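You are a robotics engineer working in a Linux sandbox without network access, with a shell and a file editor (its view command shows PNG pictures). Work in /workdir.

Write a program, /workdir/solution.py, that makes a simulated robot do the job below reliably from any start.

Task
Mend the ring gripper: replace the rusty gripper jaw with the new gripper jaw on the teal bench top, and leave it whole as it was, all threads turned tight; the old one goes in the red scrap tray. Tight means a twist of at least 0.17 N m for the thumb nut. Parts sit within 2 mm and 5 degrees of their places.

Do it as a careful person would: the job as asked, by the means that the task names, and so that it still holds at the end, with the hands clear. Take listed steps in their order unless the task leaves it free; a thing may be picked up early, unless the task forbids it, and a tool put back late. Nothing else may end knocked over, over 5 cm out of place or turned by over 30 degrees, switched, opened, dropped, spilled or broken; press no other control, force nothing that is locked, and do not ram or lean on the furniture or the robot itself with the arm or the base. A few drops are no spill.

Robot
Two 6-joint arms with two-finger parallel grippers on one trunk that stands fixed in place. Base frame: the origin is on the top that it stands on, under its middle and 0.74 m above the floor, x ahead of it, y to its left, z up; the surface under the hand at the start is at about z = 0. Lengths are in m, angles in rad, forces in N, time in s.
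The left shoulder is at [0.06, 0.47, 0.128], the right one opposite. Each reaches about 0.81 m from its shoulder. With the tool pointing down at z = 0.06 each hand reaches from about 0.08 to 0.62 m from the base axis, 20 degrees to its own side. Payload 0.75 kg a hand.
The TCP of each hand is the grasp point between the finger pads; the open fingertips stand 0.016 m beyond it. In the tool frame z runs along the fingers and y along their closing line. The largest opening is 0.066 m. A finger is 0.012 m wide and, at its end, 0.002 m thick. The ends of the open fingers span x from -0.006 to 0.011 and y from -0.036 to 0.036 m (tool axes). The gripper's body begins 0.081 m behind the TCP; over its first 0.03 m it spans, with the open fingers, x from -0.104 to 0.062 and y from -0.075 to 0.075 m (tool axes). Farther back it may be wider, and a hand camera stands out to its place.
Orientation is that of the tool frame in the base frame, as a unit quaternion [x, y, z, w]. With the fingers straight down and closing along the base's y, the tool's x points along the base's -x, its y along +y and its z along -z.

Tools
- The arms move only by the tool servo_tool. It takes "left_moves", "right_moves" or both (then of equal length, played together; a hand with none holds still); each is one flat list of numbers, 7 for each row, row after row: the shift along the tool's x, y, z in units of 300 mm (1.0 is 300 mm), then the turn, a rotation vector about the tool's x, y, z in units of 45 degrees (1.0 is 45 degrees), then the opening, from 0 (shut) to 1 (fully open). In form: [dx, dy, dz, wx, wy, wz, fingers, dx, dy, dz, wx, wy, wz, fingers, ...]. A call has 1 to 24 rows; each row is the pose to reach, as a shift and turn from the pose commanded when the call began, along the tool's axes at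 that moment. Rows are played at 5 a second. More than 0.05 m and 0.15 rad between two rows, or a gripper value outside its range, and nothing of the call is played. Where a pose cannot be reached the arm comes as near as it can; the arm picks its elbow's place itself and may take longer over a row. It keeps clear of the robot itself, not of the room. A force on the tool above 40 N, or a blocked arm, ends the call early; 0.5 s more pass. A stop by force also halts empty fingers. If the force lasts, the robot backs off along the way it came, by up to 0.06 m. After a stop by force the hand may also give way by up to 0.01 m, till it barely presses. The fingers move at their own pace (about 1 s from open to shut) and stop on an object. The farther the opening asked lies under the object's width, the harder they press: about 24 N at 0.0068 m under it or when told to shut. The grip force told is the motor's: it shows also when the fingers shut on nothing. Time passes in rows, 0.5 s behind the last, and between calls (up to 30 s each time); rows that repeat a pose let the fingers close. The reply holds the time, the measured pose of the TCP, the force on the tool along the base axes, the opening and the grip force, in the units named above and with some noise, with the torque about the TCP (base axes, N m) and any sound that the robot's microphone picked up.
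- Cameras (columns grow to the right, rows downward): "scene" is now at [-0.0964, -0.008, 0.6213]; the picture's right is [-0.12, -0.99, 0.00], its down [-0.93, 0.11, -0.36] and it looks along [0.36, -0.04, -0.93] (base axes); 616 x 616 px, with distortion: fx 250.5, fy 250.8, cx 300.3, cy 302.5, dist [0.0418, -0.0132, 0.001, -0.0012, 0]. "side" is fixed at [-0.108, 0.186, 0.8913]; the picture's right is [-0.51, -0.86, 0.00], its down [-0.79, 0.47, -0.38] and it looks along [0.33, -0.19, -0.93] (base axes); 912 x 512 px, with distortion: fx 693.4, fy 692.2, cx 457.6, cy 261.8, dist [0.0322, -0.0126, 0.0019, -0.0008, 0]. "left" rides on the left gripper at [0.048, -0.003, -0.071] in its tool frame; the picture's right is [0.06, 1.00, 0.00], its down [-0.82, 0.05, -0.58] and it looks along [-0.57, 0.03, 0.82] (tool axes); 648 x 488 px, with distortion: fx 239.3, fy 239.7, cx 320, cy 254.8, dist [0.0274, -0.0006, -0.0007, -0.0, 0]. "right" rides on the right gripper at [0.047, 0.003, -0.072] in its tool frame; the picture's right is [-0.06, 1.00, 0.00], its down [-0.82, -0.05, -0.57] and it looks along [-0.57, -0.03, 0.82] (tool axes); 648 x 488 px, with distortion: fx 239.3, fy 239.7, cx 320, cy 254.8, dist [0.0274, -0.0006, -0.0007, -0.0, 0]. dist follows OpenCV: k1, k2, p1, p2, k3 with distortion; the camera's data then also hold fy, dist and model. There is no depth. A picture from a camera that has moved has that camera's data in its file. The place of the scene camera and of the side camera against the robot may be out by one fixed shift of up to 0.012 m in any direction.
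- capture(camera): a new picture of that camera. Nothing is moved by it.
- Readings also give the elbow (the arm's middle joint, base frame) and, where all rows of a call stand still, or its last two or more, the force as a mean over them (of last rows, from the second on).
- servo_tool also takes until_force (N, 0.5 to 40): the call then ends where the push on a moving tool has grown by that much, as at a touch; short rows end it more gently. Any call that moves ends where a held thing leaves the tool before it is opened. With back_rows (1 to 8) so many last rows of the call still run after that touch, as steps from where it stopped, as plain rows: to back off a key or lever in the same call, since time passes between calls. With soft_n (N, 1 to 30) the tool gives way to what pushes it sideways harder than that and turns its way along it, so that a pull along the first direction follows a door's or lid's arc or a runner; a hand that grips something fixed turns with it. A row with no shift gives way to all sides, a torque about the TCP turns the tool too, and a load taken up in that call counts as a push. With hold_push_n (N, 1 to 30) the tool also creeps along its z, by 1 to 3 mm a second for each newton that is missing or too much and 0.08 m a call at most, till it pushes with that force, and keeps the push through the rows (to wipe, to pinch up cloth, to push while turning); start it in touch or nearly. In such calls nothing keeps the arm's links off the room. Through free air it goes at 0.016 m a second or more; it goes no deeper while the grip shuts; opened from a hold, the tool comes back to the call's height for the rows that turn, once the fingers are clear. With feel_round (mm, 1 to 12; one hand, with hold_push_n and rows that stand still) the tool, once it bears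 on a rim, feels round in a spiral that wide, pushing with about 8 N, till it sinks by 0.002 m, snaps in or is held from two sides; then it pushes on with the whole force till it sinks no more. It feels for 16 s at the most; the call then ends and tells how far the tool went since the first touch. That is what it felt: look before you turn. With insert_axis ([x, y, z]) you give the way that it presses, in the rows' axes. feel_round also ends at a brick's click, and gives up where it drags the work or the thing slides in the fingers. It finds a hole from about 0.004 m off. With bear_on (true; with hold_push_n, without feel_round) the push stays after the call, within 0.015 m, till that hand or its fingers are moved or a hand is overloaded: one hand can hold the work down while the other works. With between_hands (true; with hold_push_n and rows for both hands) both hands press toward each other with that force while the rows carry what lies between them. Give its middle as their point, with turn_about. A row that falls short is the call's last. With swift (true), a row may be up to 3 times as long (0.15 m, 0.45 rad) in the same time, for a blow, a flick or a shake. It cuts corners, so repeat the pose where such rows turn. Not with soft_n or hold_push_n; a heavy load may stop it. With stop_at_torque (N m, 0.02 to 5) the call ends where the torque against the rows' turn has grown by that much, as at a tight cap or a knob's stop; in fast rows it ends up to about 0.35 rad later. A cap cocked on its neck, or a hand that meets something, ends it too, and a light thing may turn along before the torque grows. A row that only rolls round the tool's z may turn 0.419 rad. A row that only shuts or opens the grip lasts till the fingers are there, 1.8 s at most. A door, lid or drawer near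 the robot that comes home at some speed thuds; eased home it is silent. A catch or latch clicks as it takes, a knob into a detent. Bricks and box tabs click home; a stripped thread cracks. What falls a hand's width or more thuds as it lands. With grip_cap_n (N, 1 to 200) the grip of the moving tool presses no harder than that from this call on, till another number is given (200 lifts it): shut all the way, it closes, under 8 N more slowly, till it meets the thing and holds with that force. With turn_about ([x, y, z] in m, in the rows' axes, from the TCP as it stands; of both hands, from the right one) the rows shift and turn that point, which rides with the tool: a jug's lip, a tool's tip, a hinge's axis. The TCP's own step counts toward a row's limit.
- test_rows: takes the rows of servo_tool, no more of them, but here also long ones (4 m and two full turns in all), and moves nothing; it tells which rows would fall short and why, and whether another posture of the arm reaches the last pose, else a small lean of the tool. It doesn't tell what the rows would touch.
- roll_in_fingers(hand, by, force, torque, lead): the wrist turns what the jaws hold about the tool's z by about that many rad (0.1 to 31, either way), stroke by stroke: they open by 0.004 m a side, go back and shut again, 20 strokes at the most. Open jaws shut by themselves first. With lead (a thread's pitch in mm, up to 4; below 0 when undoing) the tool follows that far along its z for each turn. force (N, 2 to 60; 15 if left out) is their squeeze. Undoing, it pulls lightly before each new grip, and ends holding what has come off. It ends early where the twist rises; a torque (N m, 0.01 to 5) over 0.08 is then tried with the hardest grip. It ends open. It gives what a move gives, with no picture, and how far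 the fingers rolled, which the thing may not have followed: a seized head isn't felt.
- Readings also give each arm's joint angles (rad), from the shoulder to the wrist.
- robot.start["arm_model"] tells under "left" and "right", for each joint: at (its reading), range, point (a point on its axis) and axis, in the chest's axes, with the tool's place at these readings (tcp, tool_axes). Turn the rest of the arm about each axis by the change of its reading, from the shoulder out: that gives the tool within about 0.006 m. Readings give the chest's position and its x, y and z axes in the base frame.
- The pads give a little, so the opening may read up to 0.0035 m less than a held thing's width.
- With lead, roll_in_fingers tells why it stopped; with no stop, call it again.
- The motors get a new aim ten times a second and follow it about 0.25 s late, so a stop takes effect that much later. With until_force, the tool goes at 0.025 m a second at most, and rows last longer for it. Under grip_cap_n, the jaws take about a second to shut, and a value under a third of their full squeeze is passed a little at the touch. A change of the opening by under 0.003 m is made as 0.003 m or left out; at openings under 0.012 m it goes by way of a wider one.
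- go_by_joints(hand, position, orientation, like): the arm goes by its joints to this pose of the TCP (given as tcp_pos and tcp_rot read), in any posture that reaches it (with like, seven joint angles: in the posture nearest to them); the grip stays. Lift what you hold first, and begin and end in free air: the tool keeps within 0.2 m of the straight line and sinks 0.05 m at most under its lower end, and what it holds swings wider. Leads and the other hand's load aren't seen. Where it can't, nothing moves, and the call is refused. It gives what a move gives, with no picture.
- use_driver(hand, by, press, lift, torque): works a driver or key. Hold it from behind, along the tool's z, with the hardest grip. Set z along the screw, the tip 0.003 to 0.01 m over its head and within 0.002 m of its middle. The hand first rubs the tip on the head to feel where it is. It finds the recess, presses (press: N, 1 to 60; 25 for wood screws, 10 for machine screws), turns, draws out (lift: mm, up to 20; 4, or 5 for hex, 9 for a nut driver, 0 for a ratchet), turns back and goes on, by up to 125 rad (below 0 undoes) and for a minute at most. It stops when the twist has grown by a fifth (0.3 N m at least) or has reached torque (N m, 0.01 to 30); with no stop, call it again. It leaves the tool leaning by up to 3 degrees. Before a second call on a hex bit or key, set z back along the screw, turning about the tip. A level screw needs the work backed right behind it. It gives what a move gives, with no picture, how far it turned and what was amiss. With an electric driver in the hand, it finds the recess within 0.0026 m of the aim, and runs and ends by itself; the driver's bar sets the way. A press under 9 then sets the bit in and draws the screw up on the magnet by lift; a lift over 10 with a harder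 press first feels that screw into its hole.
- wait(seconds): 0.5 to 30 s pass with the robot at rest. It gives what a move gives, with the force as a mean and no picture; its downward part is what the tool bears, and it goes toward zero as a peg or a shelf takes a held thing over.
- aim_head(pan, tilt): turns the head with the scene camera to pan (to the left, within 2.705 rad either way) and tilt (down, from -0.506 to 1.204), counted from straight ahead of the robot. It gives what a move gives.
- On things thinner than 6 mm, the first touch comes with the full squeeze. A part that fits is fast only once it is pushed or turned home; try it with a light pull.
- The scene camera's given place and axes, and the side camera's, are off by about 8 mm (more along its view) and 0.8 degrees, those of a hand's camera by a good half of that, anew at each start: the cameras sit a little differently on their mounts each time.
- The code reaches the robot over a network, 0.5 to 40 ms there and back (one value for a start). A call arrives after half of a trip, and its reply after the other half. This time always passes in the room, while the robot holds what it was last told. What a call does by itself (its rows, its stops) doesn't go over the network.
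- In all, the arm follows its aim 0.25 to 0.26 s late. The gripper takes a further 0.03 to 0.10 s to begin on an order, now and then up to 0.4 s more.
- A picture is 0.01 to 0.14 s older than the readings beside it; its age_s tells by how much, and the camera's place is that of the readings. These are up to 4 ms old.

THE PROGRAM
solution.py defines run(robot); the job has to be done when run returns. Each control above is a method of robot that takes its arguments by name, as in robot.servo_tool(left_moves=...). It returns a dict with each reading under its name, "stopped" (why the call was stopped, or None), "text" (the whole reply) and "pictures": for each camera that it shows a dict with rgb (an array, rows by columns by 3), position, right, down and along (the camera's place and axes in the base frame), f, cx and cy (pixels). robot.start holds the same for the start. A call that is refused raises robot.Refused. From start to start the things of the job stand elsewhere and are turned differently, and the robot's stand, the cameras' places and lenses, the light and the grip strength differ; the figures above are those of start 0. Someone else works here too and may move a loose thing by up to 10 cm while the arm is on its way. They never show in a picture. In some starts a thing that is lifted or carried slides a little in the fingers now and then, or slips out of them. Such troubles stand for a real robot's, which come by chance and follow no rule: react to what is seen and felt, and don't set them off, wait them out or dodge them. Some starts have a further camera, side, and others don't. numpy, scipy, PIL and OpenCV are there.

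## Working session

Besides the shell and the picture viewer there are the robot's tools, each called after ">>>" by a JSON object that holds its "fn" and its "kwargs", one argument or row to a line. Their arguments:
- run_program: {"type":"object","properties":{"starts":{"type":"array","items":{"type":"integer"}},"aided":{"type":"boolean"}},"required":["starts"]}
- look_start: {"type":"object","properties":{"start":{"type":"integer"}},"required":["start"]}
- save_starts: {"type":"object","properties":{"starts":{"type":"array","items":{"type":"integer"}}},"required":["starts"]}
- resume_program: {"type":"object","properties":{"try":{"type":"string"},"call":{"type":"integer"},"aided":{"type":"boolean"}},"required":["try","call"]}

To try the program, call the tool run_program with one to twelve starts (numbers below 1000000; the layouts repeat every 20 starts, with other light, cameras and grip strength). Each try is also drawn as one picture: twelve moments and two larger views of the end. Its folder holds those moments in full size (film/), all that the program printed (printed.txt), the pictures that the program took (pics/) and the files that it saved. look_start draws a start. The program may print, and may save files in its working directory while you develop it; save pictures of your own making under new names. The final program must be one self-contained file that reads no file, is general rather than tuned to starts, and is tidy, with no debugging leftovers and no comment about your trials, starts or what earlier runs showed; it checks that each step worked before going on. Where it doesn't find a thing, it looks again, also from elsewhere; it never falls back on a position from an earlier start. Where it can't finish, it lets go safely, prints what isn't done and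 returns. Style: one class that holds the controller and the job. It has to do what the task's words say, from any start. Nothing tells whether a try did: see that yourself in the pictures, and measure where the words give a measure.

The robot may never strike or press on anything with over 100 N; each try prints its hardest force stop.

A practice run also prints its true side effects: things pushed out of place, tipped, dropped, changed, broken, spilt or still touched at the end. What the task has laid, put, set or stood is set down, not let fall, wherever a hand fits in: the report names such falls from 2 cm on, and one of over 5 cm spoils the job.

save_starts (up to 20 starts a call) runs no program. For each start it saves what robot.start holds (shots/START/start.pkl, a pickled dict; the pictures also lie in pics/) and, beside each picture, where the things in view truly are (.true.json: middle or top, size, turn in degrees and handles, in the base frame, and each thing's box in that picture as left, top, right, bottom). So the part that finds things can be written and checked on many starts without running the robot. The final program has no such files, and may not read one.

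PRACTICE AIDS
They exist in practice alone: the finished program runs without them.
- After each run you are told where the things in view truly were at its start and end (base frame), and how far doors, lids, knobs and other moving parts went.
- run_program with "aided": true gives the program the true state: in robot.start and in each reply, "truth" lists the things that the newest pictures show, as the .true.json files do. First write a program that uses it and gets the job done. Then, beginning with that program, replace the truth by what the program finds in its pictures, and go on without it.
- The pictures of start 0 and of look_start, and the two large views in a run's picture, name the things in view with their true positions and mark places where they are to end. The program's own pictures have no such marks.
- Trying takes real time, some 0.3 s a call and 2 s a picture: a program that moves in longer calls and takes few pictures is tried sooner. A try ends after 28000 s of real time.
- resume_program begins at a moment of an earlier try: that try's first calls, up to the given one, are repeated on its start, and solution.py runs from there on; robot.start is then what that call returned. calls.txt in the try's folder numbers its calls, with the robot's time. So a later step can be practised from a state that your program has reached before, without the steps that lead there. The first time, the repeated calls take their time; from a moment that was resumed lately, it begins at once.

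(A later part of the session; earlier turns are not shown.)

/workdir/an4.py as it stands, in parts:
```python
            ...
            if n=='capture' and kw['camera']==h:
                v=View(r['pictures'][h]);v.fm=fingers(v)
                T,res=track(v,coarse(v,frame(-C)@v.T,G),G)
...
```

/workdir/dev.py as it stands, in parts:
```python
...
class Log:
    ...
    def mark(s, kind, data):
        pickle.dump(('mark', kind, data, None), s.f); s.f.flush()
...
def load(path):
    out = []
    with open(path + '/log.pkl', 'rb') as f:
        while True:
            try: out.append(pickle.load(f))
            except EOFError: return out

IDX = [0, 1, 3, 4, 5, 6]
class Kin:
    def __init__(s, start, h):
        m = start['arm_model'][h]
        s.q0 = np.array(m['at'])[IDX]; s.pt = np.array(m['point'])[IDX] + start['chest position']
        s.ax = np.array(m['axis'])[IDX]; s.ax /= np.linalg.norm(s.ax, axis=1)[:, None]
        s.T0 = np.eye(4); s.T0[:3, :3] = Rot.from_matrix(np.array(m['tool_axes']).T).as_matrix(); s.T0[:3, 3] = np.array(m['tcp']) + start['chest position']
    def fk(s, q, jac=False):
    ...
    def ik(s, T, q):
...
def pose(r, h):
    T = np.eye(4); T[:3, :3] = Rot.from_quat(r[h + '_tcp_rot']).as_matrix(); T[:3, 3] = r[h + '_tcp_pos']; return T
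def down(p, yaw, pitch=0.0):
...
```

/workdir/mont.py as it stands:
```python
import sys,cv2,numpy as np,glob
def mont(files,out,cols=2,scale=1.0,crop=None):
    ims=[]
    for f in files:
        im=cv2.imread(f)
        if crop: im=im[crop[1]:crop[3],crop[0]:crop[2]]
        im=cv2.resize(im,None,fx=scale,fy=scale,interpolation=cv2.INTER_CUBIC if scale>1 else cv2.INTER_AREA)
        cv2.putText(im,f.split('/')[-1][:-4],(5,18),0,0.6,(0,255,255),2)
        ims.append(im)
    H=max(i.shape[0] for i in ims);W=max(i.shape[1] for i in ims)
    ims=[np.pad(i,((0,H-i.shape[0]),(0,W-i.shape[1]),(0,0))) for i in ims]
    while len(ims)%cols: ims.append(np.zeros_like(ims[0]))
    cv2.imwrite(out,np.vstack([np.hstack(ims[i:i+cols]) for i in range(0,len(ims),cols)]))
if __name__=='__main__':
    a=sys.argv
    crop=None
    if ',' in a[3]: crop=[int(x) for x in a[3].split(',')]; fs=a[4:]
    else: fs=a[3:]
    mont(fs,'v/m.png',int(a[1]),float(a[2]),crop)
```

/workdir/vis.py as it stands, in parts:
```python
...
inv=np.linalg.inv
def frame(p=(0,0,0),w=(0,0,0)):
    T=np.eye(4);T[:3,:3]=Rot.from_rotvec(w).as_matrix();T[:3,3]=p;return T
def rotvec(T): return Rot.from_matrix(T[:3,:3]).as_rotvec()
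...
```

```bash
cd /workdir; cat > an8.py <<'EOF'
from dev import *
from vis import *
np.set_printoptions(suppress=True,precision=1,linewidth=220)
out=pickle.load(open('kin.pkl','rb'))
for (s,h),(am,cp,rows) in out.items():
    k=Kin({'arm_model':am,'chest position':cp},h)
    Q=[];E=[];S=[];prev=None;RR=[]
    for r in rows[:36]:
        q=np.array(r['r'][h+'_joint angles'])[IDX];qc=k.ik(r['cmd'],q)
        if prev is not None:
            pos=prev[:3,3]*.1+r['cmd'][:3,3]*.9;T=frame(pos);T[:3,:3]=Rot.from_rotvec(.1*rotvec(prev@inv(r['cmd']))).as_matrix()@r['cmd'][:3,:3]
            S.append(qc-k.ik(T,qc));E.append(qc-q);Q.append(q);RR.append(np.hypot(*(r['cmd'][:2,3]-k.pt[0,:2])))
        prev=r['cmd']
    E=np.array(E)*1e3;S=np.array(S);RR=np.array(RR)
    print(s,h)
    for sg in(1,-1):
        print('   ',sg,np.array([np.median(E[S[:,j]*sg>.003,j]) for j in range(6)]),np.array([np.std(E[S[:,j]*sg>.003,j]) for j in range(6)]))
    if s==7:
        for sg in(1,-1):
            m=S[:,1]*sg>.003;o=np.argsort(RR[m]);print((RR[m][o]*100).round(),'\n',E[m,1][o])
EOF
python3 an8.py
```

```text
7 left
    1 [-1.  10.5  5.   8.8  5.9 -0.4] [1.5 5.9 4.7 2.8 3.2 3.4]
    -1 [ -4.6 -22.2  -9.2   6.1  -3.2  -6.5] [2.2 4.  4.7 3.  3.4 3.3]
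[37. 37. 37. 39. 40. 41. 41. 41. 41. 42. 42. 43. 46. 52. 52. 53. 53.] 
 [ 6.6 14.5 13.3  1.  13.9 -8.7  4.7 17.5 10.8 10.5 10.1  9.7 13.  12.1  8.  12.9 10.5]
[31. 31. 31. 33. 36. 36. 36. 36. 37. 38. 38. 40. 43. 45. 47.] 
 [-14.7 -18.3 -17.9 -24.1 -21.1 -22.2 -19.1 -20.1 -18.  -25.5 -26.7 -27.  -22.4 -26.2 -28.4]
7 right
    1 [  56.1   94.7 -107.9   12.   196.5  353.3] [ 46.5 101.2 171.3  37.2  96.2  90.8]
    -1 [  85.8    8.2 -195.6   16.9  195.5  370.6] [ 63.  102.2 169.4  30.5 120.3 156.6]
[38. 40. 43. 46. 47. 47. 48. 48. 50. 51. 54. 54. 57. 58. 59.] 
 [ 38.4  94.7 -46.7  87.4  18.4 102.3  14.4  65.1 163.1   7.7 189.1 206.2 163.6 301.2 298.8]
[37. 38. 38. 39. 40. 40. 42. 46. 46. 46. 47. 47. 47. 47. 50. 50. 51. 55.] 
 [-17.5 -45.9 -65.5  12.5 -47.4 -26.6 -91.9  83.2  20.3   4.   49.9 -49.8  95.4 -10.3  76.4 225.8 177.5 292.8]
4 left
    1 [-3.2 14.9  2.4 11.2  7.7 -3.5] [2.4 6.9 3.6 4.  3.2 4.1]
    -1 [ -6.3 -16.2 -13.2   7.4   0.  -10.6] [2.7 5.  5.  2.  4.4 4.2]
4 right
    1 [ 28.   66.6 -70.7  22.5 112.1 216.8] [ 29.   41.2 117.1  23.8  53.3  55.5]
    -1 [  55.     2.1 -131.1   20.9   93.1  220.4] [42.1 67.6 83.1 18.9 76.4 99.1]
12 left
    1 [-0.8  7.8  7.4 11.   3.   0.5] [2.  3.7 6.1 2.6 3.4 3.2]
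    -1 [ -5.6 -22.2  -7.9   8.2  -7.5  -8.2] [2.  6.2 4.4 3.2 3.4 2.2]
12 right
    1 [  54.6   95.6 -115.    14.5  193.   341.9] [ 45.7  99.5 169.7  36.4  93.9  88.1]
    -1 [  85.7   15.6 -180.8   16.4  188.9  363.7] [ 62.2 101.8 132.9  29.7 117.8 152.7]
```

```bash
cd /workdir
cat > core.py <<'EOF'
"""Replace the rusty jaw of the ring gripper."""
import itertools
from types import SimpleNamespace as Record

import cv2
import numpy as np
from numpy.linalg import inv, norm

MM, DEG = 0.001, np.pi / 180
HANDS = ('left', 'right')

# ---- The robot ------------------------------------------------------------------------------
JOINTS = [0, 1, 3, 4, 5, 6]                                 # the readings that belong to real joints
FRICTION = np.array([2, 16, 7.5, 1.5, 4.5, 3.5]) * 1e-3     # lag of a moving joint behind its aim
JERK = np.array([1.3, 3, 2.5, 1.5, 2, 2.5]) * 1e-3          # scatter of a joint's small steps
FULL_OPENING = 66 * MM
FINGER = np.array([[9.1, 0.19, 15.5], [-0.89, -0.11, 14.74],        # corners of a finger's outline:
                   [15.34, 17.73, -20], [-15.8, 3.99, -25]]) * MM   # two at the tip, two farther up

# ---- The ring gripper, in its own frame -----------------------------------------------------
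STUDS = [45 * MM * np.array([np.cos(a), np.sin(a)]) for a in np.radians([90, 210, 330])]
SLOTS = np.radians([30, 150, 270])
PLATE_TOP, JAW_SEAT, COVER_SEAT, RING_SEAT, NUT_SEAT = 9.4 * MM, 42 * MM, 60 * MM, 65 * MM, 69 * MM


class Trouble(Exception):
    """A step of the job did not work and could not be put right."""


# ---- Poses ----------------------------------------------------------------------------------
def frame(place=(0, 0, 0), turn=(0, 0, 0)):
    pose = np.eye(4)
    pose[:3, :3] = cv2.Rodrigues(np.array(turn, float))[0]
    pose[:3, 3] = place
    return pose


def standing(x, y, z=0.0, yaw=0.0):
    return frame((x, y, z), (0, 0, yaw))


def pointing_down(place, yaw):
    """Tool pose with the fingers down and the hand's camera looking toward yaw."""
    return frame(place, (0, 0, yaw)) @ np.diag([-1.0, 1, -1, 1])


def turn_of(pose):
    r = pose[:3, :3]
    axis = np.array([r[2, 1] - r[1, 2], r[0, 2] - r[2, 0], r[1, 0] - r[0, 1]]) / 2
    sine, cosine = norm(axis), (np.trace(r) - 1) / 2
    if cosine < -0.9:
        return cv2.Rodrigues(r)[0].ravel()
    return axis * (np.arctan2(sine, cosine) / sine if sine > 1e-9 else 1)


def yaw_of(pose):
    return np.arctan2(pose[1, 0], pose[0, 0])


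def tilt_of(pose):
    return np.arccos(np.clip(pose[2, 2], -1, 1))


def wrapped(angle, period=2 * np.pi):
    return (angle + period / 2) % period - period / 2


def gap(pose, goal):
    """Shift and turn, in the axes of the common frame, that take pose to goal."""
    return np.r_[goal[:3, 3] - pose[:3, 3], turn_of(goal @ inv(pose))]


def nudged(pose, step):
    moved = frame(turn=step[3:]) @ pose
    moved[:3, 3] = pose[:3, 3] + step[:3]
    return moved


def lifted(pose, height):
    return frame((0, 0, height)) @ pose


def placed(pose, points):
    return np.asarray(points) @ pose[:3, :3].T + pose[:3, 3]


def spread(shift, turn, axes=np.eye(4)):
    """Covariance of a pose from its standard deviations along and about the given axes."""
    both = np.kron(np.eye(2), axes[:3, :3])
    return both @ np.diag(np.r_[np.broadcast_to(shift, 3), np.broadcast_to(turn, 3)] ** 2) @ both.T


# ---- Shapes: edges to look for in pictures, and solids that hide them -------------------------
def circle(x, y, z, radius, count, dark=0):
    """Edge points as rows of place, direction and darker side (1 inside, -1 outside, 0 unknown)."""
    a = np.arange(count) * 2 * np.pi / count
    zero = np.zeros(count)
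    return np.c_[x + radius * np.cos(a), y + radius * np.sin(a), zero + z, -np.sin(a), np.cos(a), zero, zero + dark]


def line(start, end, count, dark=0):
    start, way = np.array(start, float), np.subtract(end, start)
    along = (np.arange(count)[:, None] + 0.5) / count
    return np.c_[start + way * along, np.tile(np.r_[way / norm(way), dark], (count, 1))]


def rectangle(x0, x1, y0, y1, z, pitch, margin=0.0):
    corners = np.array([(x0, y0, z), (x1, y0, z), (x1, y1, z), (x0, y1, z)], float)
    sides = []
    for start, end in zip(corners, np.roll(corners, -1, 0)):
        length = norm(end - start)
        trim = (end - start) * margin / length
        sides.append(line(start + trim, end - trim, max(2, round((length - 2 * margin) / pitch))))
    return np.vstack(sides)


def shape(edges, tubes=(), boxes=(), round_sides=()):
    """Takes millimetres. A tube is x, y, z0, z1, outer and inner radius; a box is x0, x1, y0, y1, z0, z1."""
    edges = np.vstack(edges)
    edges[:, :3] *= MM
    return Record(edges=edges, tubes=np.array(tubes, float).reshape(-1, 6) * MM,
                  boxes=np.array(boxes, float).reshape(-1, 6) * MM,
                  round_sides=np.array(round_sides, float).reshape(-1, 5) * MM)


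def outline(form, eye):
    """The edges of a shape, with the outlines of its round sides as they look from eye."""
    edges = [form.edges]
    for x, y, z0, z1, radius in form.round_sides:
        bearing = np.arctan2(eye[1] - y, eye[0] - x)
        half = np.arccos(min(1.0, radius / max(np.hypot(eye[0] - x, eye[1] - y), 1e-6)))
        for a in (bearing - half, bearing + half):
            foot = np.array([x + radius * np.cos(a), y + radius * np.sin(a), 0])
            edges.append(line(foot + (0, 0, z0), foot + (0, 0, z1), max(2, round((z1 - z0) / (2 * MM)))))
    return np.vstack(edges)


def hidden(points, eye, form, skin=0.25 * MM):
    """Which points a shape hides from eye; all in the shape's frame."""
    ray = eye - points
    ray[np.abs(ray) < 1e-9] = 1e-9
    covered = np.zeros(len(points), bool)
    for x, y, z0, z1, outer, inner in form.tubes:
        cuts = (np.array([[z0 + skin], [z1 - skin]]) - points[:, 2]) / ray[:, 2]
        enter, leave = np.maximum(cuts.min(0), 0), np.minimum(cuts.max(0), 1)
        start, way = points[:, :2] - (x, y), ray[:, :2]
        nearest = np.clip(-(start * way).sum(1) / (way * way).sum(1), enter, leave)
        radii = norm(start + way * np.array([nearest, enter, leave])[..., None], axis=2)
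        covered |= (leave > enter) & (radii[0] < outer - skin) & (radii.max(0) > inner + skin * (inner > 0))
    for box in form.boxes:
        cuts = (np.array([box[0::2] + skin, box[1::2] - skin])[:, None] - points) / ray
        covered |= np.minimum(cuts.max(0).min(1), 1) > np.maximum(cuts.min(0).max(1), 0)
    return covered


def make_shapes():
    studs = np.array(STUDS) / MM
    screws = list(itertools.product((-54.3, 54.3), (-68.4, 68.4)))
    body = shape(
        [rectangle(-66.4, 66.4, -80.44, 80.44, 9.4, 5.5, 8)] + [circle(x, y, 11.9, 5.15, 10, 1) for x, y in screws],
        tubes=[(0, 0, 9.4, 52, 55, 0)])
    cover = shape([circle(0, 0, 24, 18.3, 30)], tubes=[(0, 0, 0, 5, 55, 18.3), (0, 0, 5, 24, 21.8, 18.3)])
    ring = shape([circle(0, 0, 4, 55, 80), circle(0, 0, 20, 25.87, 30)],
                 tubes=[(0, 0, 0, 4, 55, 22.3), (0, 0, 4, 20, 25.8, 22.3)])
    nut = shape([circle(0, 0, 34, 10.82, 24), circle(0, 0, 34, 2.9, 10, 1)],
                tubes=[(0, 0, 20, 34, 10.8, 0), (0, 0, 0, 20, 6.5, 0)])
    jaw = shape([rectangle(-16.5, 16.5, -7, 7, 16, 2)], boxes=[(-16.5, 16.5, -7, 7, 0, 16)])
    return dict(body=body, cover=cover, ring=ring, nut=nut, jaw=jaw)


SHAPES = make_shapes()


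# ---- Pictures -------------------------------------------------------------------------------
def make_view(picture):
    pose = np.eye(4)
    pose[:3] = np.c_[picture['right'], picture['down'], picture['along'], picture['position']]
    matrix = np.array([[picture['f'], 0, picture['cx']], [0, picture.get('fy', picture['f']), picture['cy']], [0, 0, 1]])
    rgb = np.asarray(picture['rgb'], np.uint8)
    return Record(rgb=rgb, tone=cv2.GaussianBlur(np.sqrt(rgb.astype(np.float32) + 4), (0, 0), 0.5),
                  pose=frame(pose[:3, 3], turn_of(pose)), matrix=matrix, dist=np.array(picture.get('dist', np.zeros(5))),
                  blind=np.zeros(rgb.shape[:2], bool))


def pixels(view, points):
    seen = placed(inv(view.pose), points)
    x, y = np.moveaxis(seen[..., :2] / np.maximum(seen[..., 2:], 1e-3), -1, 0)
    r2 = np.minimum(x * x + y * y, 5)
    k1, k2, p1, p2, k3 = view.dist
    radial = 1 + r2 * (k1 + r2 * (k2 + r2 * k3))
    bent = np.stack([x * radial + 2 * p1 * x * y + p2 * (r2 + 2 * x * x),
                     y * radial + 2 * p2 * x * y + p1 * (r2 + 2 * y * y)], -1)
    return bent * view.matrix.diagonal()[:2] + view.matrix[:2, 2]


def on_level(view, spots, height):
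    """Where the rays through these pixels meet a level plane."""
    flat = cv2.undistortPoints(np.array(spots, float).reshape(-1, 1, 2), view.matrix, view.dist).reshape(-1, 2)
    rays = np.c_[flat, np.ones(len(flat))] @ view.pose[:3, :3].T
    return view.pose[:3, 3] + rays * (height - view.pose[2, 3]) / np.minimum(rays[:, 2:], -1e-3)


def in_sight(view, spots, margin=3):
    height, width = view.blind.shape
    inside = ((spots >= margin) & (spots < (width - margin, height - margin))).all(-1)
    inside[inside] = ~view.blind[spots[inside, 1].astype(int), spots[inside, 0].astype(int)]
    return inside


def visible_edges(view, parts, pose, blockers=()):
    """Edge points of rigidly joined parts [(shape, pose within the whole)] that the view should show."""
    eye, rows = view.pose[:3, 3], []
    for form, within in parts:
        where = pose @ within
        edges = outline(form, placed(inv(where), eye))
        rows.append(np.c_[placed(where, edges[:, :3]), edges[:, 3:6] @ where[:3, :3].T, edges[:, 6]])
    rows = np.vstack(rows)
    rows = rows[in_sight(view, pixels(view, rows[:, :3]))]
    for form, where in [(form, pose @ within) for form, within in parts] + list(blockers):
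        back = inv(where)
        rows = rows[~hidden(placed(back, rows[:, :3]), placed(back, eye), form)]
    spots = pixels(view, rows[:, :3])
    along = pixels(view, rows[:, :3] + 1e-4 * rows[:, 3:6]) - spots
    across = along[:, ::-1] * (-1, 1) / np.maximum(norm(along, axis=1, keepdims=True), 1e-9)
    return Record(points=rows[:, :3], spots=spots, across=across, dark=rows[:, 6])


def find_edges(view, edges, reach):
    """How far across each expected edge the picture's edge lies, and whether there is one."""
    steps = np.arange(-reach - 1, reach + 1.01, 0.5)
    along = edges.across[:, None, ::-1] * (-1, 1)
    rays = edges.spots[:, None] + steps[:, None] * edges.across[:, None]
    profile = sum(cv2.remap(view.tone, (rays + side * along).astype(np.float32), None, cv2.INTER_LINEAR,
                            borderMode=cv2.BORDER_REPLICATE) for side in (-1, 0, 1)) / 3
    change = profile[:, 2:] - profile[:, :-2]
    strength = norm(change, axis=2)
    middle, steps = strength[:, 1:-1], steps[2:-2]
    peak = (middle >= strength[:, :-2]) & (middle > strength[:, 2:]) & (middle > 0.25)
    peak &= change[:, 1:-1].sum(2) * edges.dark[:, None] >= 0
    score = peak * np.minimum(middle, 1.2) * np.exp(-(steps / reach) ** 2)
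    best, row = score.argmax(1), np.arange(len(score))
    before, top, after = strength[row, best], strength[row, best + 1], strength[row, best + 2]
    offset = steps[best] + 0.25 * (before - after) / np.minimum(before - 2 * top + after, -1e-6)
    found = score.max(1) > 0
    return np.where(found, offset, 0), found


def fit_pose(view, parts, guess, doubt, blockers=(), reaches=(6, 4, 3, 2, 2), start=None):
    """Pose of rigidly joined parts that best explains the picture's edges, given a guess and its covariance."""
    pose = guess if start is None else start
    result = Record(pose=pose, doubt=doubt, share=0.0, count=0)
    for reach in reaches:
        edges = visible_edges(view, parts, pose, blockers)
        if len(edges.points) < 8:
            return Record(pose=guess, doubt=doubt, share=0.0, count=0)
        offset, found = find_edges(view, edges, reach)
        pull = np.stack([((pixels(view, edges.points + 1e-5 * axis) - edges.spots) * edges.across).sum(1)
                         for axis in np.eye(3)], 1) / 1e-5
        slope = np.c_[pull, np.cross(edges.points - pose[:3, 3], pull)]
        drift, step = gap(guess, pose), np.zeros(6)
        for scale in (reach / 2, reach / 3, reach / 5, reach / 5):
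            weight = found / (1 + ((offset - slope @ step) / scale) ** 2) / 0.7 ** 2
            knowledge = slope.T @ (slope * weight[:, None]) + inv(doubt)
            step = np.linalg.solve(knowledge, slope.T @ (weight * offset) - inv(doubt) @ drift)
        pose = nudged(pose, step)
        matched = found & (np.abs(offset - slope @ step) < 0.8)
        result = Record(pose=pose, doubt=inv(knowledge), share=matched.mean(), count=int(matched.sum()))
    return result


def best_shift(view, edges, reach):
    """The shift in pixels, within reach, that lays the expected edges best on the picture's, and its score."""
    smooth = cv2.GaussianBlur(view.tone, (0, 0), 1.3)
    slopes = [np.pad(cv2.Sobel(smooth, -1, *order) / 8 * ~view.blind[..., None], ((reach, reach), (reach, reach), (0, 0)))
              for order in ((1, 0), (0, 1))]
    score = np.zeros((2 * reach + 1, 2 * reach + 1), np.float32)
    for (u, v), (nu, nv) in zip(edges.spots.round().astype(int), edges.across.astype(np.float32)):
        gx, gy = (slope[v:v + 2 * reach + 1, u:u + 2 * reach + 1] for slope in slopes)
        score += np.clip(norm(nu * gx + nv * gy, axis=2) - norm(nu * gy - nv * gx, axis=2), 0, 0.5)
    best = np.unravel_index(score.argmax(), score.shape)
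    return np.array(best[::-1]) - reach, score.max() / max(len(edges.spots), 1)


def finger_corners(opening, side):
    return (FINGER + (0, opening / 2, 0)) * (1, side, 1)


def finger_shape(opening):
    edges = []
    for side in (1, -1):
        near, far, top, inner = finger_corners(opening, side) / MM
        edges += [line(near + 0.1 * (top - near), near + 0.75 * (top - near), 14, -side),
                  line(near + 0.2 * (far - near), near + 0.8 * (far - near), 5, side),
                  line(far + 0.05 * (inner - far), inner, 16, side)]
    return shape(edges)


def mask_fingers(view, tool, opening):
    """Marks the part of a hand camera's picture that the fingers may cover."""
    mask = np.zeros(view.blind.shape, np.uint8)
    for side in (1, -1):
        near, far, top, inner = pixels(view, placed(tool, finger_corners(opening, side)))
        shoulder = near + 0.62 * (top - near)
        beyond = (side * 900, -25)
        polygon = [near, shoulder, shoulder + beyond, shoulder + (side * 900, 600), far + 4 * (inner - far), far]
        cv2.fillPoly(mask, [np.round(polygon).astype(np.int32)], 1)
    view.blind = cv2.dilate(mask, np.ones((7, 7), np.uint8)) > 0


# ---- Arm kinematics ---------------------------------------------------------------------------
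def forward(arm, angles):
    """Tool pose that the motors report at these angles, and its derivative by them."""
    pose, axes, points = np.eye(4), [], []
    for axis, point, change in zip(arm.axes, arm.points, angles - arm.rest_angles):
        axes.append(pose[:3, :3] @ axis)
        points.append(placed(pose, point))
        joint = frame(turn=axis * change)
        joint[:3, 3] = point - joint[:3, :3] @ point
        pose = pose @ joint
    pose = pose @ arm.rest_pose
    return pose, np.vstack([np.cross(axes, pose[:3, 3] - np.array(points)).T, np.transpose(axes)])


def inverse(arm, goal, angles):
    """Angles near the given ones at which the motors report goal, or None."""
    angles = np.array(angles, float)
    for _ in range(30):
        pose, slope = forward(arm, angles)
        miss = gap(pose, goal)
        if np.abs(miss).max() < 2e-5:
            return angles
        step = np.linalg.solve(slope.T @ slope + 1e-6 * np.eye(6), slope.T @ miss)
        angles += step * min(1.0, 0.4 / np.abs(step).max())
    return None


def true_tool(arm, angles):
    """Where the tool really is at these joint readings, by what has been learnt about the arm."""
    return arm.base @ forward(arm, angles + arm.offsets)[0]


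def angles_for(arm, goal):
    """Joint readings that put the tool truly at goal, elbow up and well within the limits, or None."""
    goal = inv(arm.base) @ goal
    angles = arm.rest_angles.copy()
    ahead, aim = arm.rest_pose[:2, 3] - arm.points[0, :2], goal[:2, 3] - arm.points[0, :2]
    angles[0] += arm.axes[0, 2] * wrapped(np.arctan2(aim[1], aim[0]) - np.arctan2(ahead[1], ahead[0]))
    angles[1:5] = 0.4, 1.3, 0.0, 1.45
    pose, slope = forward(arm, angles)
    angles[5] += slope[5, 5] * wrapped(np.arctan2(goal[1, 1], goal[0, 1]) - np.arctan2(pose[1, 1], pose[0, 1]))
    angles = inverse(arm, goal, angles)
    if angles is None:
        return None
    angles = wrapped(angles - arm.offsets)
    return angles if (angles > arm.limits[:, 0] + 0.08).all() and (angles < arm.limits[:, 1] - 0.08).all() else None


class RingGripperRepair:
    """The controller of both arms and the job they do."""

    def __init__(self, robot):
        self.robot = robot
        self.reading = robot.start
        self.arms = {hand: self.make_arm(hand) for hand in HANDS}
        self.read(robot.start)
        self.fixture = np.eye(4)
        self.mounted = {}

    # ---- Readings and calibration ---------------------------------------------------------------
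    def make_arm(self, hand):
        start = self.robot.start
        model = start['arm_model'][hand]
        chest = frame(start['chest position'])
        chest[:3, :3] = np.transpose(start['chest axes'])
        tool = frame(model['tcp'])
        tool[:3, :3] = np.transpose(model['tool_axes'])
        rest = chest @ tool
        axes = np.array(model['axis'])[JOINTS] @ chest[:3, :3].T
        rest = frame(rest[:3, 3], turn_of(rest))
        mount = inv(rest) @ make_view(start['pictures'][hand]).pose
        return Record(hand=hand, axes=axes / norm(axes, axis=1, keepdims=True),
                      points=placed(chest, np.array(model['point'])[JOINTS]),
                      rest_angles=np.array(model['at'])[JOINTS], rest_pose=rest, limits=np.array(model['range'])[JOINTS],
                      offsets=np.zeros(6), base=np.eye(4), mount=mount, slack=np.zeros(6), grip=1.0, calibrated=False,
                      doubt=np.diag(np.r_[np.array([1, 1, 1, 2.5, 2.5, 2.5]) * DEG, [15 * MM] * 2, 2 * MM, [0.2 * DEG] * 2, 2 * DEG,
                                          [0.7 * MM] * 3, [0.3 * DEG] * 3] ** 2), held=None)

    def read(self, reply):
        self.reading = reply
        for hand, arm in self.arms.items():
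            x, y, z, w = reply[hand + '_tcp_rot']
            sine = norm((x, y, z))
            pose = frame(reply[hand + '_tcp_pos'], np.array((x, y, z)) * 2 * np.arctan2(sine, w) / max(sine, 1e-9))
            arm.encoders = np.array(reply[hand + '_joint angles'])[JOINTS]
            angles = inverse(arm, pose, arm.encoders)
            arm.angles = arm.encoders if angles is None or np.abs(angles - arm.encoders).max() > 0.03 else angles
            arm.opening = reply[hand + '_width']
        return reply

    def tool(self, arm):
        return true_tool(arm, arm.angles)

    def snapshot(self, arm):
        """A picture from the hand's camera, placed where the arm's readings say it is."""
        view = make_view(self.robot.capture(camera=arm.hand)['pictures'][arm.hand])
        view.pose = self.tool(arm) @ arm.mount
        view.tool = self.tool(arm)
        mask_fingers(view, view.tool, arm.opening)
        return view

    def find_mount(self, arm, view):
        """Measures, from the outline of the open fingers, how the camera sits on the hand."""
        view = Record(**vars(view))
        view.pose, view.blind = np.eye(4), np.zeros_like(view.blind)
        fingers = [(finger_shape(arm.opening), arm.tool_in_camera if False else inv(arm.mount))]
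        fit = fit_pose(view, fingers, np.eye(4), spread(5 * MM, 0.5 * DEG), reaches=(25, 18, 12, 8, 5, 3, 2, 2))
        if fit.share > 0.75:
            arm.mount = arm.mount @ inv(fit.pose)
        return fit

    def assembly(self):
        return [(SHAPES['body'], np.eye(4))] + list(self.mounted.values())

    def locate(self, arm, view, blockers=(), learn=True, loose=1.0):
        """Corrects the pose of a hand's picture by the ring gripper in it, and learns the arm's errors from that."""
        _, slope = forward(arm, arm.angles + arm.offsets)
        tool, centre = view.tool, self.fixture[:3, 3]

        def about_fixture(point, axes=np.eye(4)):
            lever = np.eye(6)
            lever[:3, 3:] = np.cross(np.eye(3), centre - point).T
            return lever @ np.kron(np.eye(2), axes[:3, :3])

        effect = np.hstack([about_fixture(tool[:3, 3], arm.base) @ slope, about_fixture(arm.base[:3, 3]),
                            about_fixture(view.pose[:3, 3], view.pose)])
        at_tool = about_fixture(tool[:3, 3])
        doubt = effect @ arm.doubt @ effect.T + at_tool @ spread(0.7 * MM * loose, 0.2 * DEG * loose) @ at_tool.T
        starts, reaches = [None], (5, 3, 2, 2)
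        if not arm.calibrated:
            starts = []
            for yaw in np.radians([0, -5, 5]):
                turned = self.fixture @ standing(0, 0, 0, yaw)
                edges = visible_edges(view, self.assembly(), turned, blockers)
                if len(edges.points) > 30:
                    middle = edges.spots.mean(0)
                    here, there = on_level(view, [middle, middle + best_shift(view, edges, 55)[0]], 50 * MM)
                    starts.append(frame(there - here) @ turned)
            reaches = (12, 9, 6, 4, 3, 2, 2)
        fits = [fit_pose(view, self.assembly(), self.fixture, doubt, blockers, reaches, start) for start in starts]
        fit = max(fits, key=lambda one: one.count, default=None)
        view.fit = fit
        if fit is None or fit.share < 0.6 or fit.count < 40:
            return False
        correction = self.fixture @ inv(fit.pose)
        view.pose, view.tool = correction @ view.pose, correction @ view.tool
        if learn:
            gain = arm.doubt @ effect.T @ inv(doubt)
            change = gain @ gap(self.fixture, correction @ self.fixture)
            arm.doubt = arm.doubt - gain @ (doubt - fit.doubt) @ gain.T
            arm.offsets = arm.offsets + change[:6]
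            arm.base = nudged(arm.base, change[6:12])
            arm.mount = arm.mount @ frame(change[12:15], change[15:])
            view.tool = view.pose @ inv(arm.mount)
        view.correction = view.tool @ inv(self.tool(arm))
        return True

    # ---- Moving ---------------------------------------------------------------------------------
    def play(self, arm, aims, **options):
        """Sends joint aims as rows of the tool's pose, and keeps track of how far each aim leads its joint."""
        reply = self.reading
        for first in range(0, len(aims), 24):
            batch = aims[first:first + 24]
            back = inv(forward(arm, arm.angles + arm.slack)[0])
            rows = []
            for aim in batch:
                step = back @ forward(arm, aim)[0]
                rows += [*(step[:3, 3] / 0.3), *(turn_of(step) / (np.pi / 4)), arm.grip]
            reply = self.read(self.robot.servo_tool(**{arm.hand + '_moves': [float(x) for x in rows]}, **options))
            arm.slack = batch[-1] - arm.angles
            if reply['stopped']:
                arm.slack = np.zeros(6)
                break
        return reply

    def run_joints(self, arm, path, pace=30 * MM, **options):
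        """Moves through joint angles, leading each moving joint by its friction."""
        aims, before, lead = [], arm.angles, arm.slack
        for angles in path:
            travel = angles - before
            new_lead = np.where(np.abs(travel) > 5e-4, np.sign(travel) * FRICTION, lead)
            start, end = before + lead, angles + new_lead
            marks = [forward(arm, start + (end - start) * part)[0] for part in np.linspace(0, 1, 5)]
            lengths = np.array([[norm(gap(a, b)[:3]) / pace, norm(gap(a, b)[3:]) / 0.12] for a, b in zip(marks, marks[1:])])
            count = max(1, int(np.ceil(4 * lengths.max())))
            aims += [start + (end - start) * (i + 1) / count for i in range(count)]
            before, lead = angles, new_lead
        start = arm.angles
        reply = self.play(arm, aims, **options)
        moved = np.abs(arm.angles - start) > 4 * FRICTION
        arm.slack = np.where(moved, np.clip(arm.slack, lead - 2 * JERK, lead + 2 * JERK), arm.slack)
        return reply

    def go(self, arm, goal, pace=30 * MM, **options):
        """Moves the tool to goal in about a straight line."""
        angles = angles_for(arm, goal)
        if angles is None:
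            raise Trouble(f'the {arm.hand} hand cannot reach {np.round(goal[:3, 3], 3)}')
        start, path = self.tool(arm)[:3, 3], []
        count = int(norm(goal[:3, 3] - start) / (30 * MM))
        for part in np.arange(1, count + 1) / (count + 1):
            between = arm.angles + (angles - arm.angles) * part
            pose = true_tool(arm, between)
            pose[:3, 3] = start + (goal[:3, 3] - start) * part
            straight = inverse(arm, inv(arm.base) @ pose, between + arm.offsets)
            path.append(between if straight is None else straight - arm.offsets)
        return self.run_joints(arm, path + [angles], pace, **options)

    def trim(self, arm, goal, tolerance, point=(0, 0, 0), tries=8):
        """Brings a point of the tool within tolerance (shift and turn, base axes) of its place at goal.

        Joints stick and slip, so each step uses only those that help more than they scatter.
        """
        aim = goal @ frame(point)
        for attempt in range(tries + 1):
            tool = self.tool(arm)
            miss = gap(tool @ frame(point), aim) / tolerance
            if np.abs(miss).max() < 1 or attempt == tries:
                return np.abs(miss).max() < 1
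            slope = np.kron(np.eye(2), arm.base[:3, :3]) @ forward(arm, arm.angles + arm.offsets)[1]
            slope[:3] += np.cross(slope[3:].T, tool[:3, :3] @ point).T
            slope /= np.reshape(tolerance, (6, 1))
            scatter = norm(slope, axis=0) * JERK
            options = []
            for chosen in itertools.product((False, True), repeat=6):
                if any(chosen):
                    step = np.zeros(6)
                    step[list(chosen)] = np.linalg.lstsq(slope[:, chosen], miss, rcond=None)[0]
                    options.append((norm(miss - slope @ step) ** 2 + norm(scatter[list(chosen)]) ** 2, step))
            self.run_joints(arm, [arm.angles + min(options, key=lambda option: option[0])[1]])

    def set_fingers(self, arm, opening, **options):
        arm.grip = float(np.clip(opening / FULL_OPENING, 0, 1))
        return self.play(arm, [arm.angles + arm.slack] * 2, **options)
EOF
sed -i 's/arm.tool_in_camera if False else inv(arm.mount)/inv(arm.mount)/' core.py
cat > dbg.py <<'EOF'
from core import *
import core, pickle
from dev import Log, load
np.set_printoptions(suppress=True,precision=2,linewidth=200)
def g6(a,b):
    g=gap(a,b); return np.r_[g[:3]*1e3,np.degrees(g[3:])]
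def draw(view,items,s=2,blockers=()):
    im=cv2.resize(view.rgb[...,::-1],None,fx=s,fy=s,interpolation=cv2.INTER_CUBIC)
    for k,(parts,pose) in enumerate(items):
        bl=list(blockers)+[(f,p@w) for j,(ps,p) in enumerate(items) if j!=k for f,w in ps]
        e=visible_edges(view,parts,pose,bl)
        if not len(e.spots): continue
        off,found=find_edges(view,e,2)
        for u,ok in zip(e.spots,found&(abs(off)<.8)): cv2.circle(im,tuple(((u+.5)*s-.5).round().astype(int)),1,(0,255,0) if ok else (255,0,255),-1)
    return im
def truth(r,name): return [t for t in r['truth'] if t['name']==name]
def force(j,arm): return np.array(j.reading.get(arm.hand+'_mean force',j.reading[arm.hand+'_contact_force']))
def short(r): return ' | '.join(l for l in r['text'].split('\n') if not l.startswith(('left_','right_','chest','head','time_s','left joints','right joints')))
def setup(robot):
    j=RingGripperRepair(Log(robot))
    c=truth(robot.start,'guard ring')[0]['centre']; j.fixture=standing(c[0],c[1])
    j.mounted={'cover':(SHAPES['cover'],standing(0,0,COVER_SEAT)),'ring':(SHAPES['ring'],standing(0,0,RING_SEAT))}
    for i,p in enumerate(STUDS): j.mounted[f'nut {i}']=(SHAPES['nut'],standing(*p,NUT_SEAT))
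    return j,np.array([c[0],c[1],0])
def calib(j,C,hand='left'):
    arm=j.arms[hand];sg=1 if hand=='left' else -1;other=j.arms['right' if hand=='left' else 'left']
    j.go(other,pointing_down([.25,-sg*.36,.24],0))
    for k,(off,yaw) in enumerate((((0,.06,.18),-1.3),((-.02,0,.16),-.1),((0,0,.15),-2.2),((0,.13,.13),-1.5))):
        j.go(arm,pointing_down(C+np.array(off)*(1,sg,1),sg*yaw))
        v=j.snapshot(arm)
        if k==0:
            f=j.find_mount(arm,v);print('mount',f.share,arm.mount[:3,3]*1e3);v=j.snapshot(arm)
        t=v.tool;ok=j.locate(arm,v);arm.calibrated=arm.calibrated or (ok and k>=1)
        print('cal',ok,round(v.fit.share,2),v.fit.count,g6(t,v.tool))
    return arm
EOF
cat > solution.py <<'EOF'
import sys; sys.path.insert(0, '/workdir')
from dbg import *
def run(robot):
    j, C = setup(robot); arm = calib(j, C); R = j.robot
    def look(tag, **kw):
        v = j.snapshot(arm); t = v.tool; ok = j.locate(arm, v, **kw)
        print(tag, ok, round(v.fit.share, 2), v.fit.count, 'corr', g6(t, v.tool), 'tool', (v.tool[:3, 3] - C) * 1e3, 'F', force(j, arm), 'w', arm.opening)
        R.mark('view', (tag, v.pose, v.tool, arm.opening)); return v
    tol = np.r_[.6 * MM, .6 * MM, 1.5 * MM, [.7 * DEG] * 3]
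    goal = pointing_down(C + [*STUDS[0], 0.103], -1.3)
    j.set_fingers(arm, 0.036)
    j.go(arm, lifted(goal, .045)); j.go(arm, lifted(goal, .022)); look('above')
    j.go(arm, goal); print(g6(j.tool(arm), goal))
    n = R.n; print(j.trim(arm, goal, tol), R.n - n, g6(j.tool(arm), goal)); v = look('at')
    j.set_fingers(arm, 0); look('shut', learn=False, loose=3)
    for k in range(8):
        r = j.read(R.roll_in_fingers(hand='left', by=-6.28, force=30, lead=-1.0))
        print(r['time_s'], r['stopped'], short(r), arm.angles, truth(r, 'thumb nut'))
        v = look('rolled', learn=False, loose=3)
        if arm.opening < 0.024: break
EOF
```

```text
(no output)
```

>>> {"fn": "run_program", "kwargs": {
  "starts": [7],
  "aided": true
}}

```text
start 7: the program ran to its end; ended at 64 s after 22 calls; force stops 0; side effects: head nut is still touched; picture: runs/005_start7/film.png
truly, at the start (base frame, m): gripper jaw middle [0.324, 0.161, 0.024], turned -156.0 degrees; gripper jaw middle [0.272, 0.043, 0.066], turned 30.0 degrees; gripper jaw middle [0.228, 0.043, 0.066], turned 150.0 degrees; jaw cover middle [0.25, 0.03, 0.072], turned -90.0 degrees; guard ring middle [0.25, 0.03, 0.075], turned -90.0 degrees; thumb nut middle [0.289, 0.008, 0.086], turned -90.0 degrees; thumb nut middle [0.25, 0.075, 0.086], turned -90.0 degrees; thumb nut middle [0.211, 0.008, 0.086], turned -90.0 degrees; rusty gripper jaw middle [0.25, 0.005, 0.066], turned -90.0 degrees; red scrap tray top [0.147, -0.201, 0.004], turned -96.0 degrees; leaflet middle [0.503, 0.026, 0.133], turned -90.0 degrees; scrap tray middle [0.147, -0.201, 0.015], turned -96.0 degrees
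truly, at the end (base frame, m): gripper jaw middle [0.324, 0.161, 0.024], turned -156.0 degrees; gripper jaw middle [0.272, 0.043, 0.066], turned 30.0 degrees; gripper jaw middle [0.228, 0.043, 0.066], turned 150.0 degrees; jaw cover middle [0.25, 0.03, 0.072], turned -90.0 degrees; guard ring middle [0.25, 0.03, 0.075], turned -90.0 degrees; thumb nut middle [0.289, 0.008, 0.086], turned -90.0 degrees; thumb nut middle [0.25, 0.075, 0.087], turned 83.0 degrees; thumb nut middle [0.211, 0.008, 0.086], turned -90.0 degrees; rusty gripper jaw middle [0.25, 0.005, 0.066], turned -90.0 degrees; red scrap tray top [0.147, -0.201, 0.004], turned -96.0 degrees; leaflet middle [0.503, 0.026, 0.133], turned -90.0 degrees; scrap tray middle [0.147, -0.201, 0.015], turned -96.0 degrees
mount 0.9714285714285714 [ 48.06  -0.87 -74.16]
cal True 0.94 266 [ 3.85  5.33  0.94  1.5   0.85 -2.73]
cal True 0.96 290 [ 1.15  0.36 -0.67  0.04 -0.31  0.01]
cal True 0.93 264 [-0.21 -0.24  0.13 -0.05  0.09  0.18]
cal True 0.89 265 [-0.88  0.11 -0.05  0.07  0.12 -0.07]
above True 0.89 192 corr [ 0.12 -0.31 -0.14 -0.03  0.09 -0.07] tool [  2.35  45.7  124.74] F [ 1.  -0.5  5.3] w 0.036
[-1.76 -1.32  0.54 -0.38  0.3   0.  ]
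True 2 [-0.26 -0.32  1.35 -0.26  0.07  0.26]
at True 0.82 173 corr [-0.01  0.31 -0.39 -0.01  0.03 -0.04] tool [  0.25  45.63 101.27] F [ 5.7 -9.7 -0.8] w 0.036
shut True 0.84 146 corr [ 0.11  0.25 -0.29 -0.02  0.03 -0.06] tool [  0.17  45.64 101.29] F [ 4.34 -7.75 -0.36] w 0.0209
63.5 the arm has no room for the strokes fingers rolled: -3.037 | strokes: 5 | stopped: the arm has no room for the strokes [1.13 0.32 1.58 0.01 1.21 3.06] [{'name': 'thumb nut', 'centre': [0.289, 0.008, 0.086], 'size': [0.022, 0.022, 0.034], 'yaw': -90.0, 'tilt': 0, 'foot_top_z': [0.069, 0.103]}, {'name': 'thumb nut', 'centre': [0.25, 0.075, 0.087], 'size': [0.022, 0.022, 0.034], 'yaw': 83.0, 'tilt': 0, 'foot_top_z': [0.07, 0.104]}, {'name': 'thumb nut', 'centre': [0.211, 0.008, 0.086], 'size': [0.022, 0.022, 0.034], 'yaw': -90.0, 'tilt': 0, 'foot_top_z': [0.069, 0.103]}]
rolled True 0.73 113 corr [-0.36 -0.33 -0.7   0.17  0.08 -0.18] tool [-0.37 45.92 95.73] F [-0.5 -2.4 -0.4] w 0.0194
```

```bash
cd /workdir; cat runs/005_start7/calls.txt | tail -8; ls runs/005_start7/film runs/005_start7/pics | tr '\n' ' '; python3 -c "
from dev import *
L=load('runs/005_start7')
for n,k,r,_ in L:
    if n=='roll_in_fingers': print(r['text'])
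"
```

```text
15 21.7 s servo_tool
16 22.4 s servo_tool
17 23.1 s servo_tool
18 23.2 s capture
19 24.5 s servo_tool
20 24.5 s capture
21 63.5 s roll_in_fingers
22 63.5 s capture
runs/005_start7/film: 00_0s.png 01_0s.png 02_6s.png 03_6s.png 04_14s.png 05_14s.png 06_20s.png 07_20s.png 08_63s.png 09_63s.png 10_64s.png 11_64s.png  runs/005_start7/pics: 000_left.json 000_left.png 000_right.json 000_right.png 000_scene.json 000_scene.png 000_side.json 000_side.png 004_left.json 004_left.png 005_left.json 005_left.png 007_left.json 007_left.png 010_left.json 010_left.png 012_left.json 012_left.png 017_left.json 017_left.png 021_left.json 021_left.png 023_left.json 023_left.png 026_left.json 026_left.png time_s: 63.5
left_tcp_pos: [0.2461, 0.0702, 0.096]
left_tcp_rot: [0.823, -0.568, 0.01, 0.013]
left_contact_force: [-0.5, -2.4, -0.4]
left_wrist_torque: [0.19, 0.01, -0.01]
left_width: 0.0194
left_gripper_force: 31.9
left_joint angles: [1.129, 0.321, 0.0, 1.583, 0.014, 1.206, 3.058]
left_elbow: [0.1249, 0.333, 0.3941]
right_tcp_pos: [0.2453, -0.363, 0.2403]
right_tcp_rot: [0.001, 1.0, 0.004, 0.0]
right_contact_force: [0.8, 0.1, 0.5]
right_wrist_torque: [-0.02, -0.06, -0.01]
right_width: 0.066
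right_gripper_force: 0.0
right_joint angles: [0.517, -0.482, 0.0, 1.991, 0.009, 1.628, 0.517]
right_elbow: [-0.015, -0.5129, 0.4211]
chest position: [0.0001, 0.0, 0.1277]
chest axes: [[1.0, 0.0, 0.0], [0.0, 1.0, 0.0], [0.0, 0.0, 1.0]]
head pan, tilt: [-0.087, 1.011]
fingers rolled: -3.037
strokes: 5
stopped: the arm has no room for the strokes
```

View /workdir/runs/005_start7/film.png

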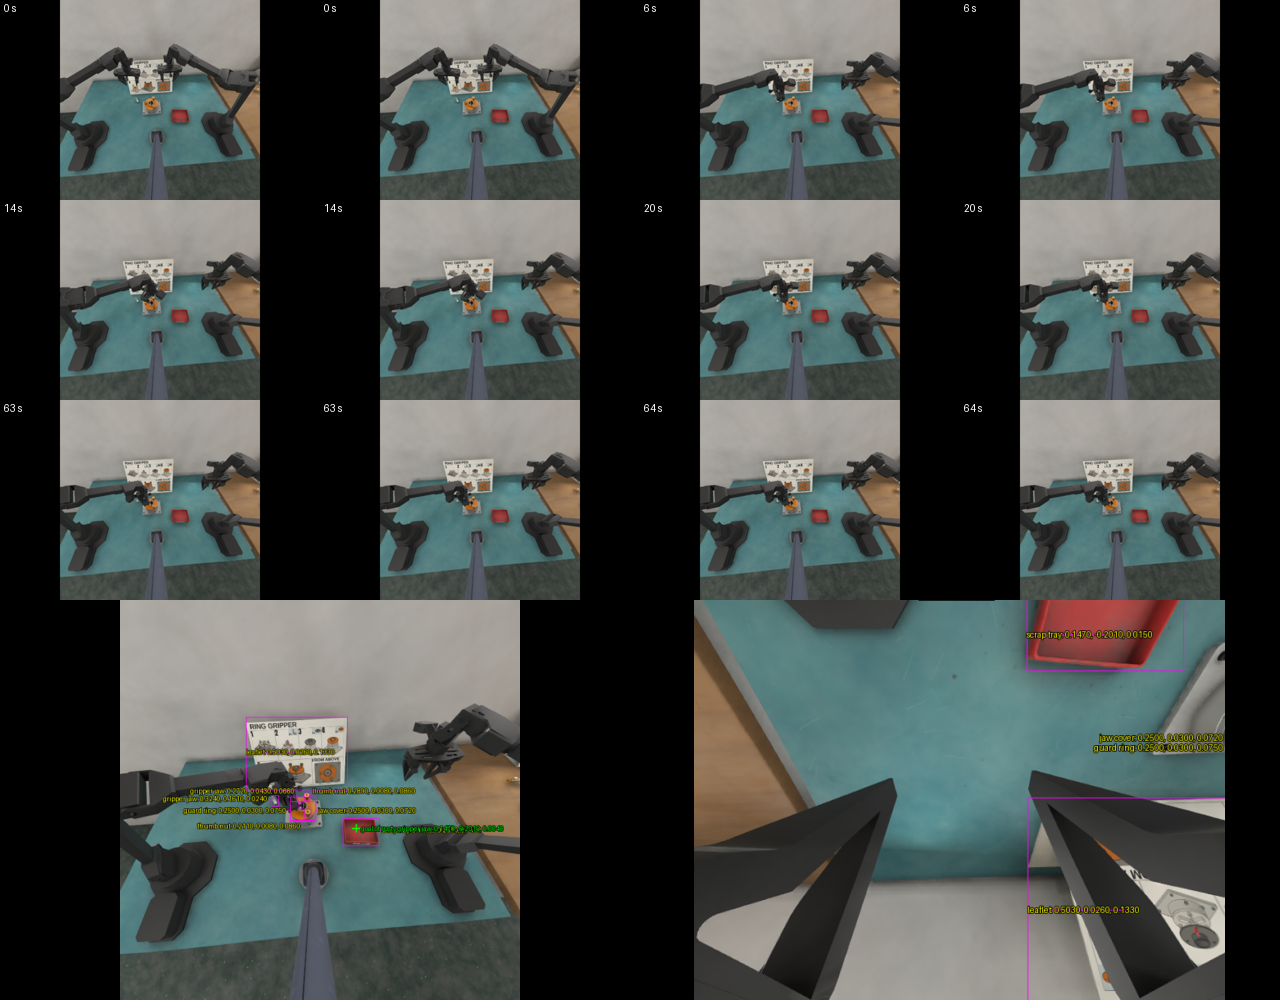

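```bash
cd /workdir
cat >> dbg.py <<'EOF'
def roll(j,arm,by,rise=0.0,**kw):
    sl=forward(arm,arm.angles)[1];a0=arm.angles+arm.slack;d=np.zeros(6);d[5]=by*np.sign(sl[5,5]);d[1]=rise/sl[2,1]
    n=int(np.ceil(abs(by)/(.4 if rise==0 else .14)))
    return j.play(arm,[a0+d*(i+1)/n for i in range(n)],**kw)
def nut_truth(r,p):
    t=truth(r,'thumb nut')
    if not t: return None
    t=min(t,key=lambda t:norm(np.array(t['centre'][:2])-p[:2]));return t['centre'],t['yaw'],t['tilt']
EOF
cat > solution.py <<'EOF'
import sys; sys.path.insert(0, '/workdir')
from dbg import *
def run(robot):
    j, C = setup(robot); arm = calib(j, C); R = j.robot
    cap = R.capture; last = {}
    def look(tag, **kw):
        v = j.snapshot(arm); t = v.tool; ok = j.locate(arm, v, **kw)
        print(tag, ok, round(v.fit.share, 2), v.fit.count, 'corr', g6(t, v.tool), 'tool', (v.tool[:3, 3] - C) * 1e3, 'F', force(j, arm), 'w', arm.opening)
        R.mark('view', (tag, v.pose, v.tool, arm.opening)); return v
    def st(tag):
        print('  ', tag, j.reading['time_s'], j.reading['stopped'], short(j.reading), (j.tool(arm)[:3, 3] - C) * 1e3, 'slack', arm.slack * 1e3, 'w', arm.opening, j.reading['left_gripper_force'], 'tq', j.reading['left_wrist_torque'][2], nut_truth(j.reading, goal[:3, 3]))
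    tol = np.r_[.6 * MM, .6 * MM, 1.5 * MM, [.7 * DEG] * 3]
    goal = pointing_down(C + [*STUDS[0], 0.103], -2.4)
    j.set_fingers(arm, 0.036)
    j.go(arm, lifted(goal, .045)); j.go(arm, lifted(goal, .022)); look('above')
    j.go(arm, goal); j.trim(arm, goal, tol); v = look('at')
    j.mounted.pop('nut 0')
    j.set_fingers(arm, 0); st('shut')
    for k in range(8):
        roll(j, arm, 0.012); st('loosen')
    for k in range(14):
        roll(j, arm, 2.5); st('rolled')
        z = j.tool(arm)[2, 3]; a = arm.angles + arm.slack; b = a.copy(); b[1] = arm.angles[1] - FRICTION[1] - 0.02
        j.play(arm, [b]); R.capture(camera='left'); st('pull')
        if j.tool(arm)[2, 3] - z > 0.005: break
        j.play(arm, [a])
        j.set_fingers(arm, 0.031); roll(j, arm, -2.5); st('back')
        j.set_fingers(arm, 0)
    look('off')
    j.go(arm, lifted(j.tool(arm), 0.01)); look('up')
    j.go(arm, lifted(j.tool(arm), 0.01)); look('up')
EOF
```

```text
(no output)
```

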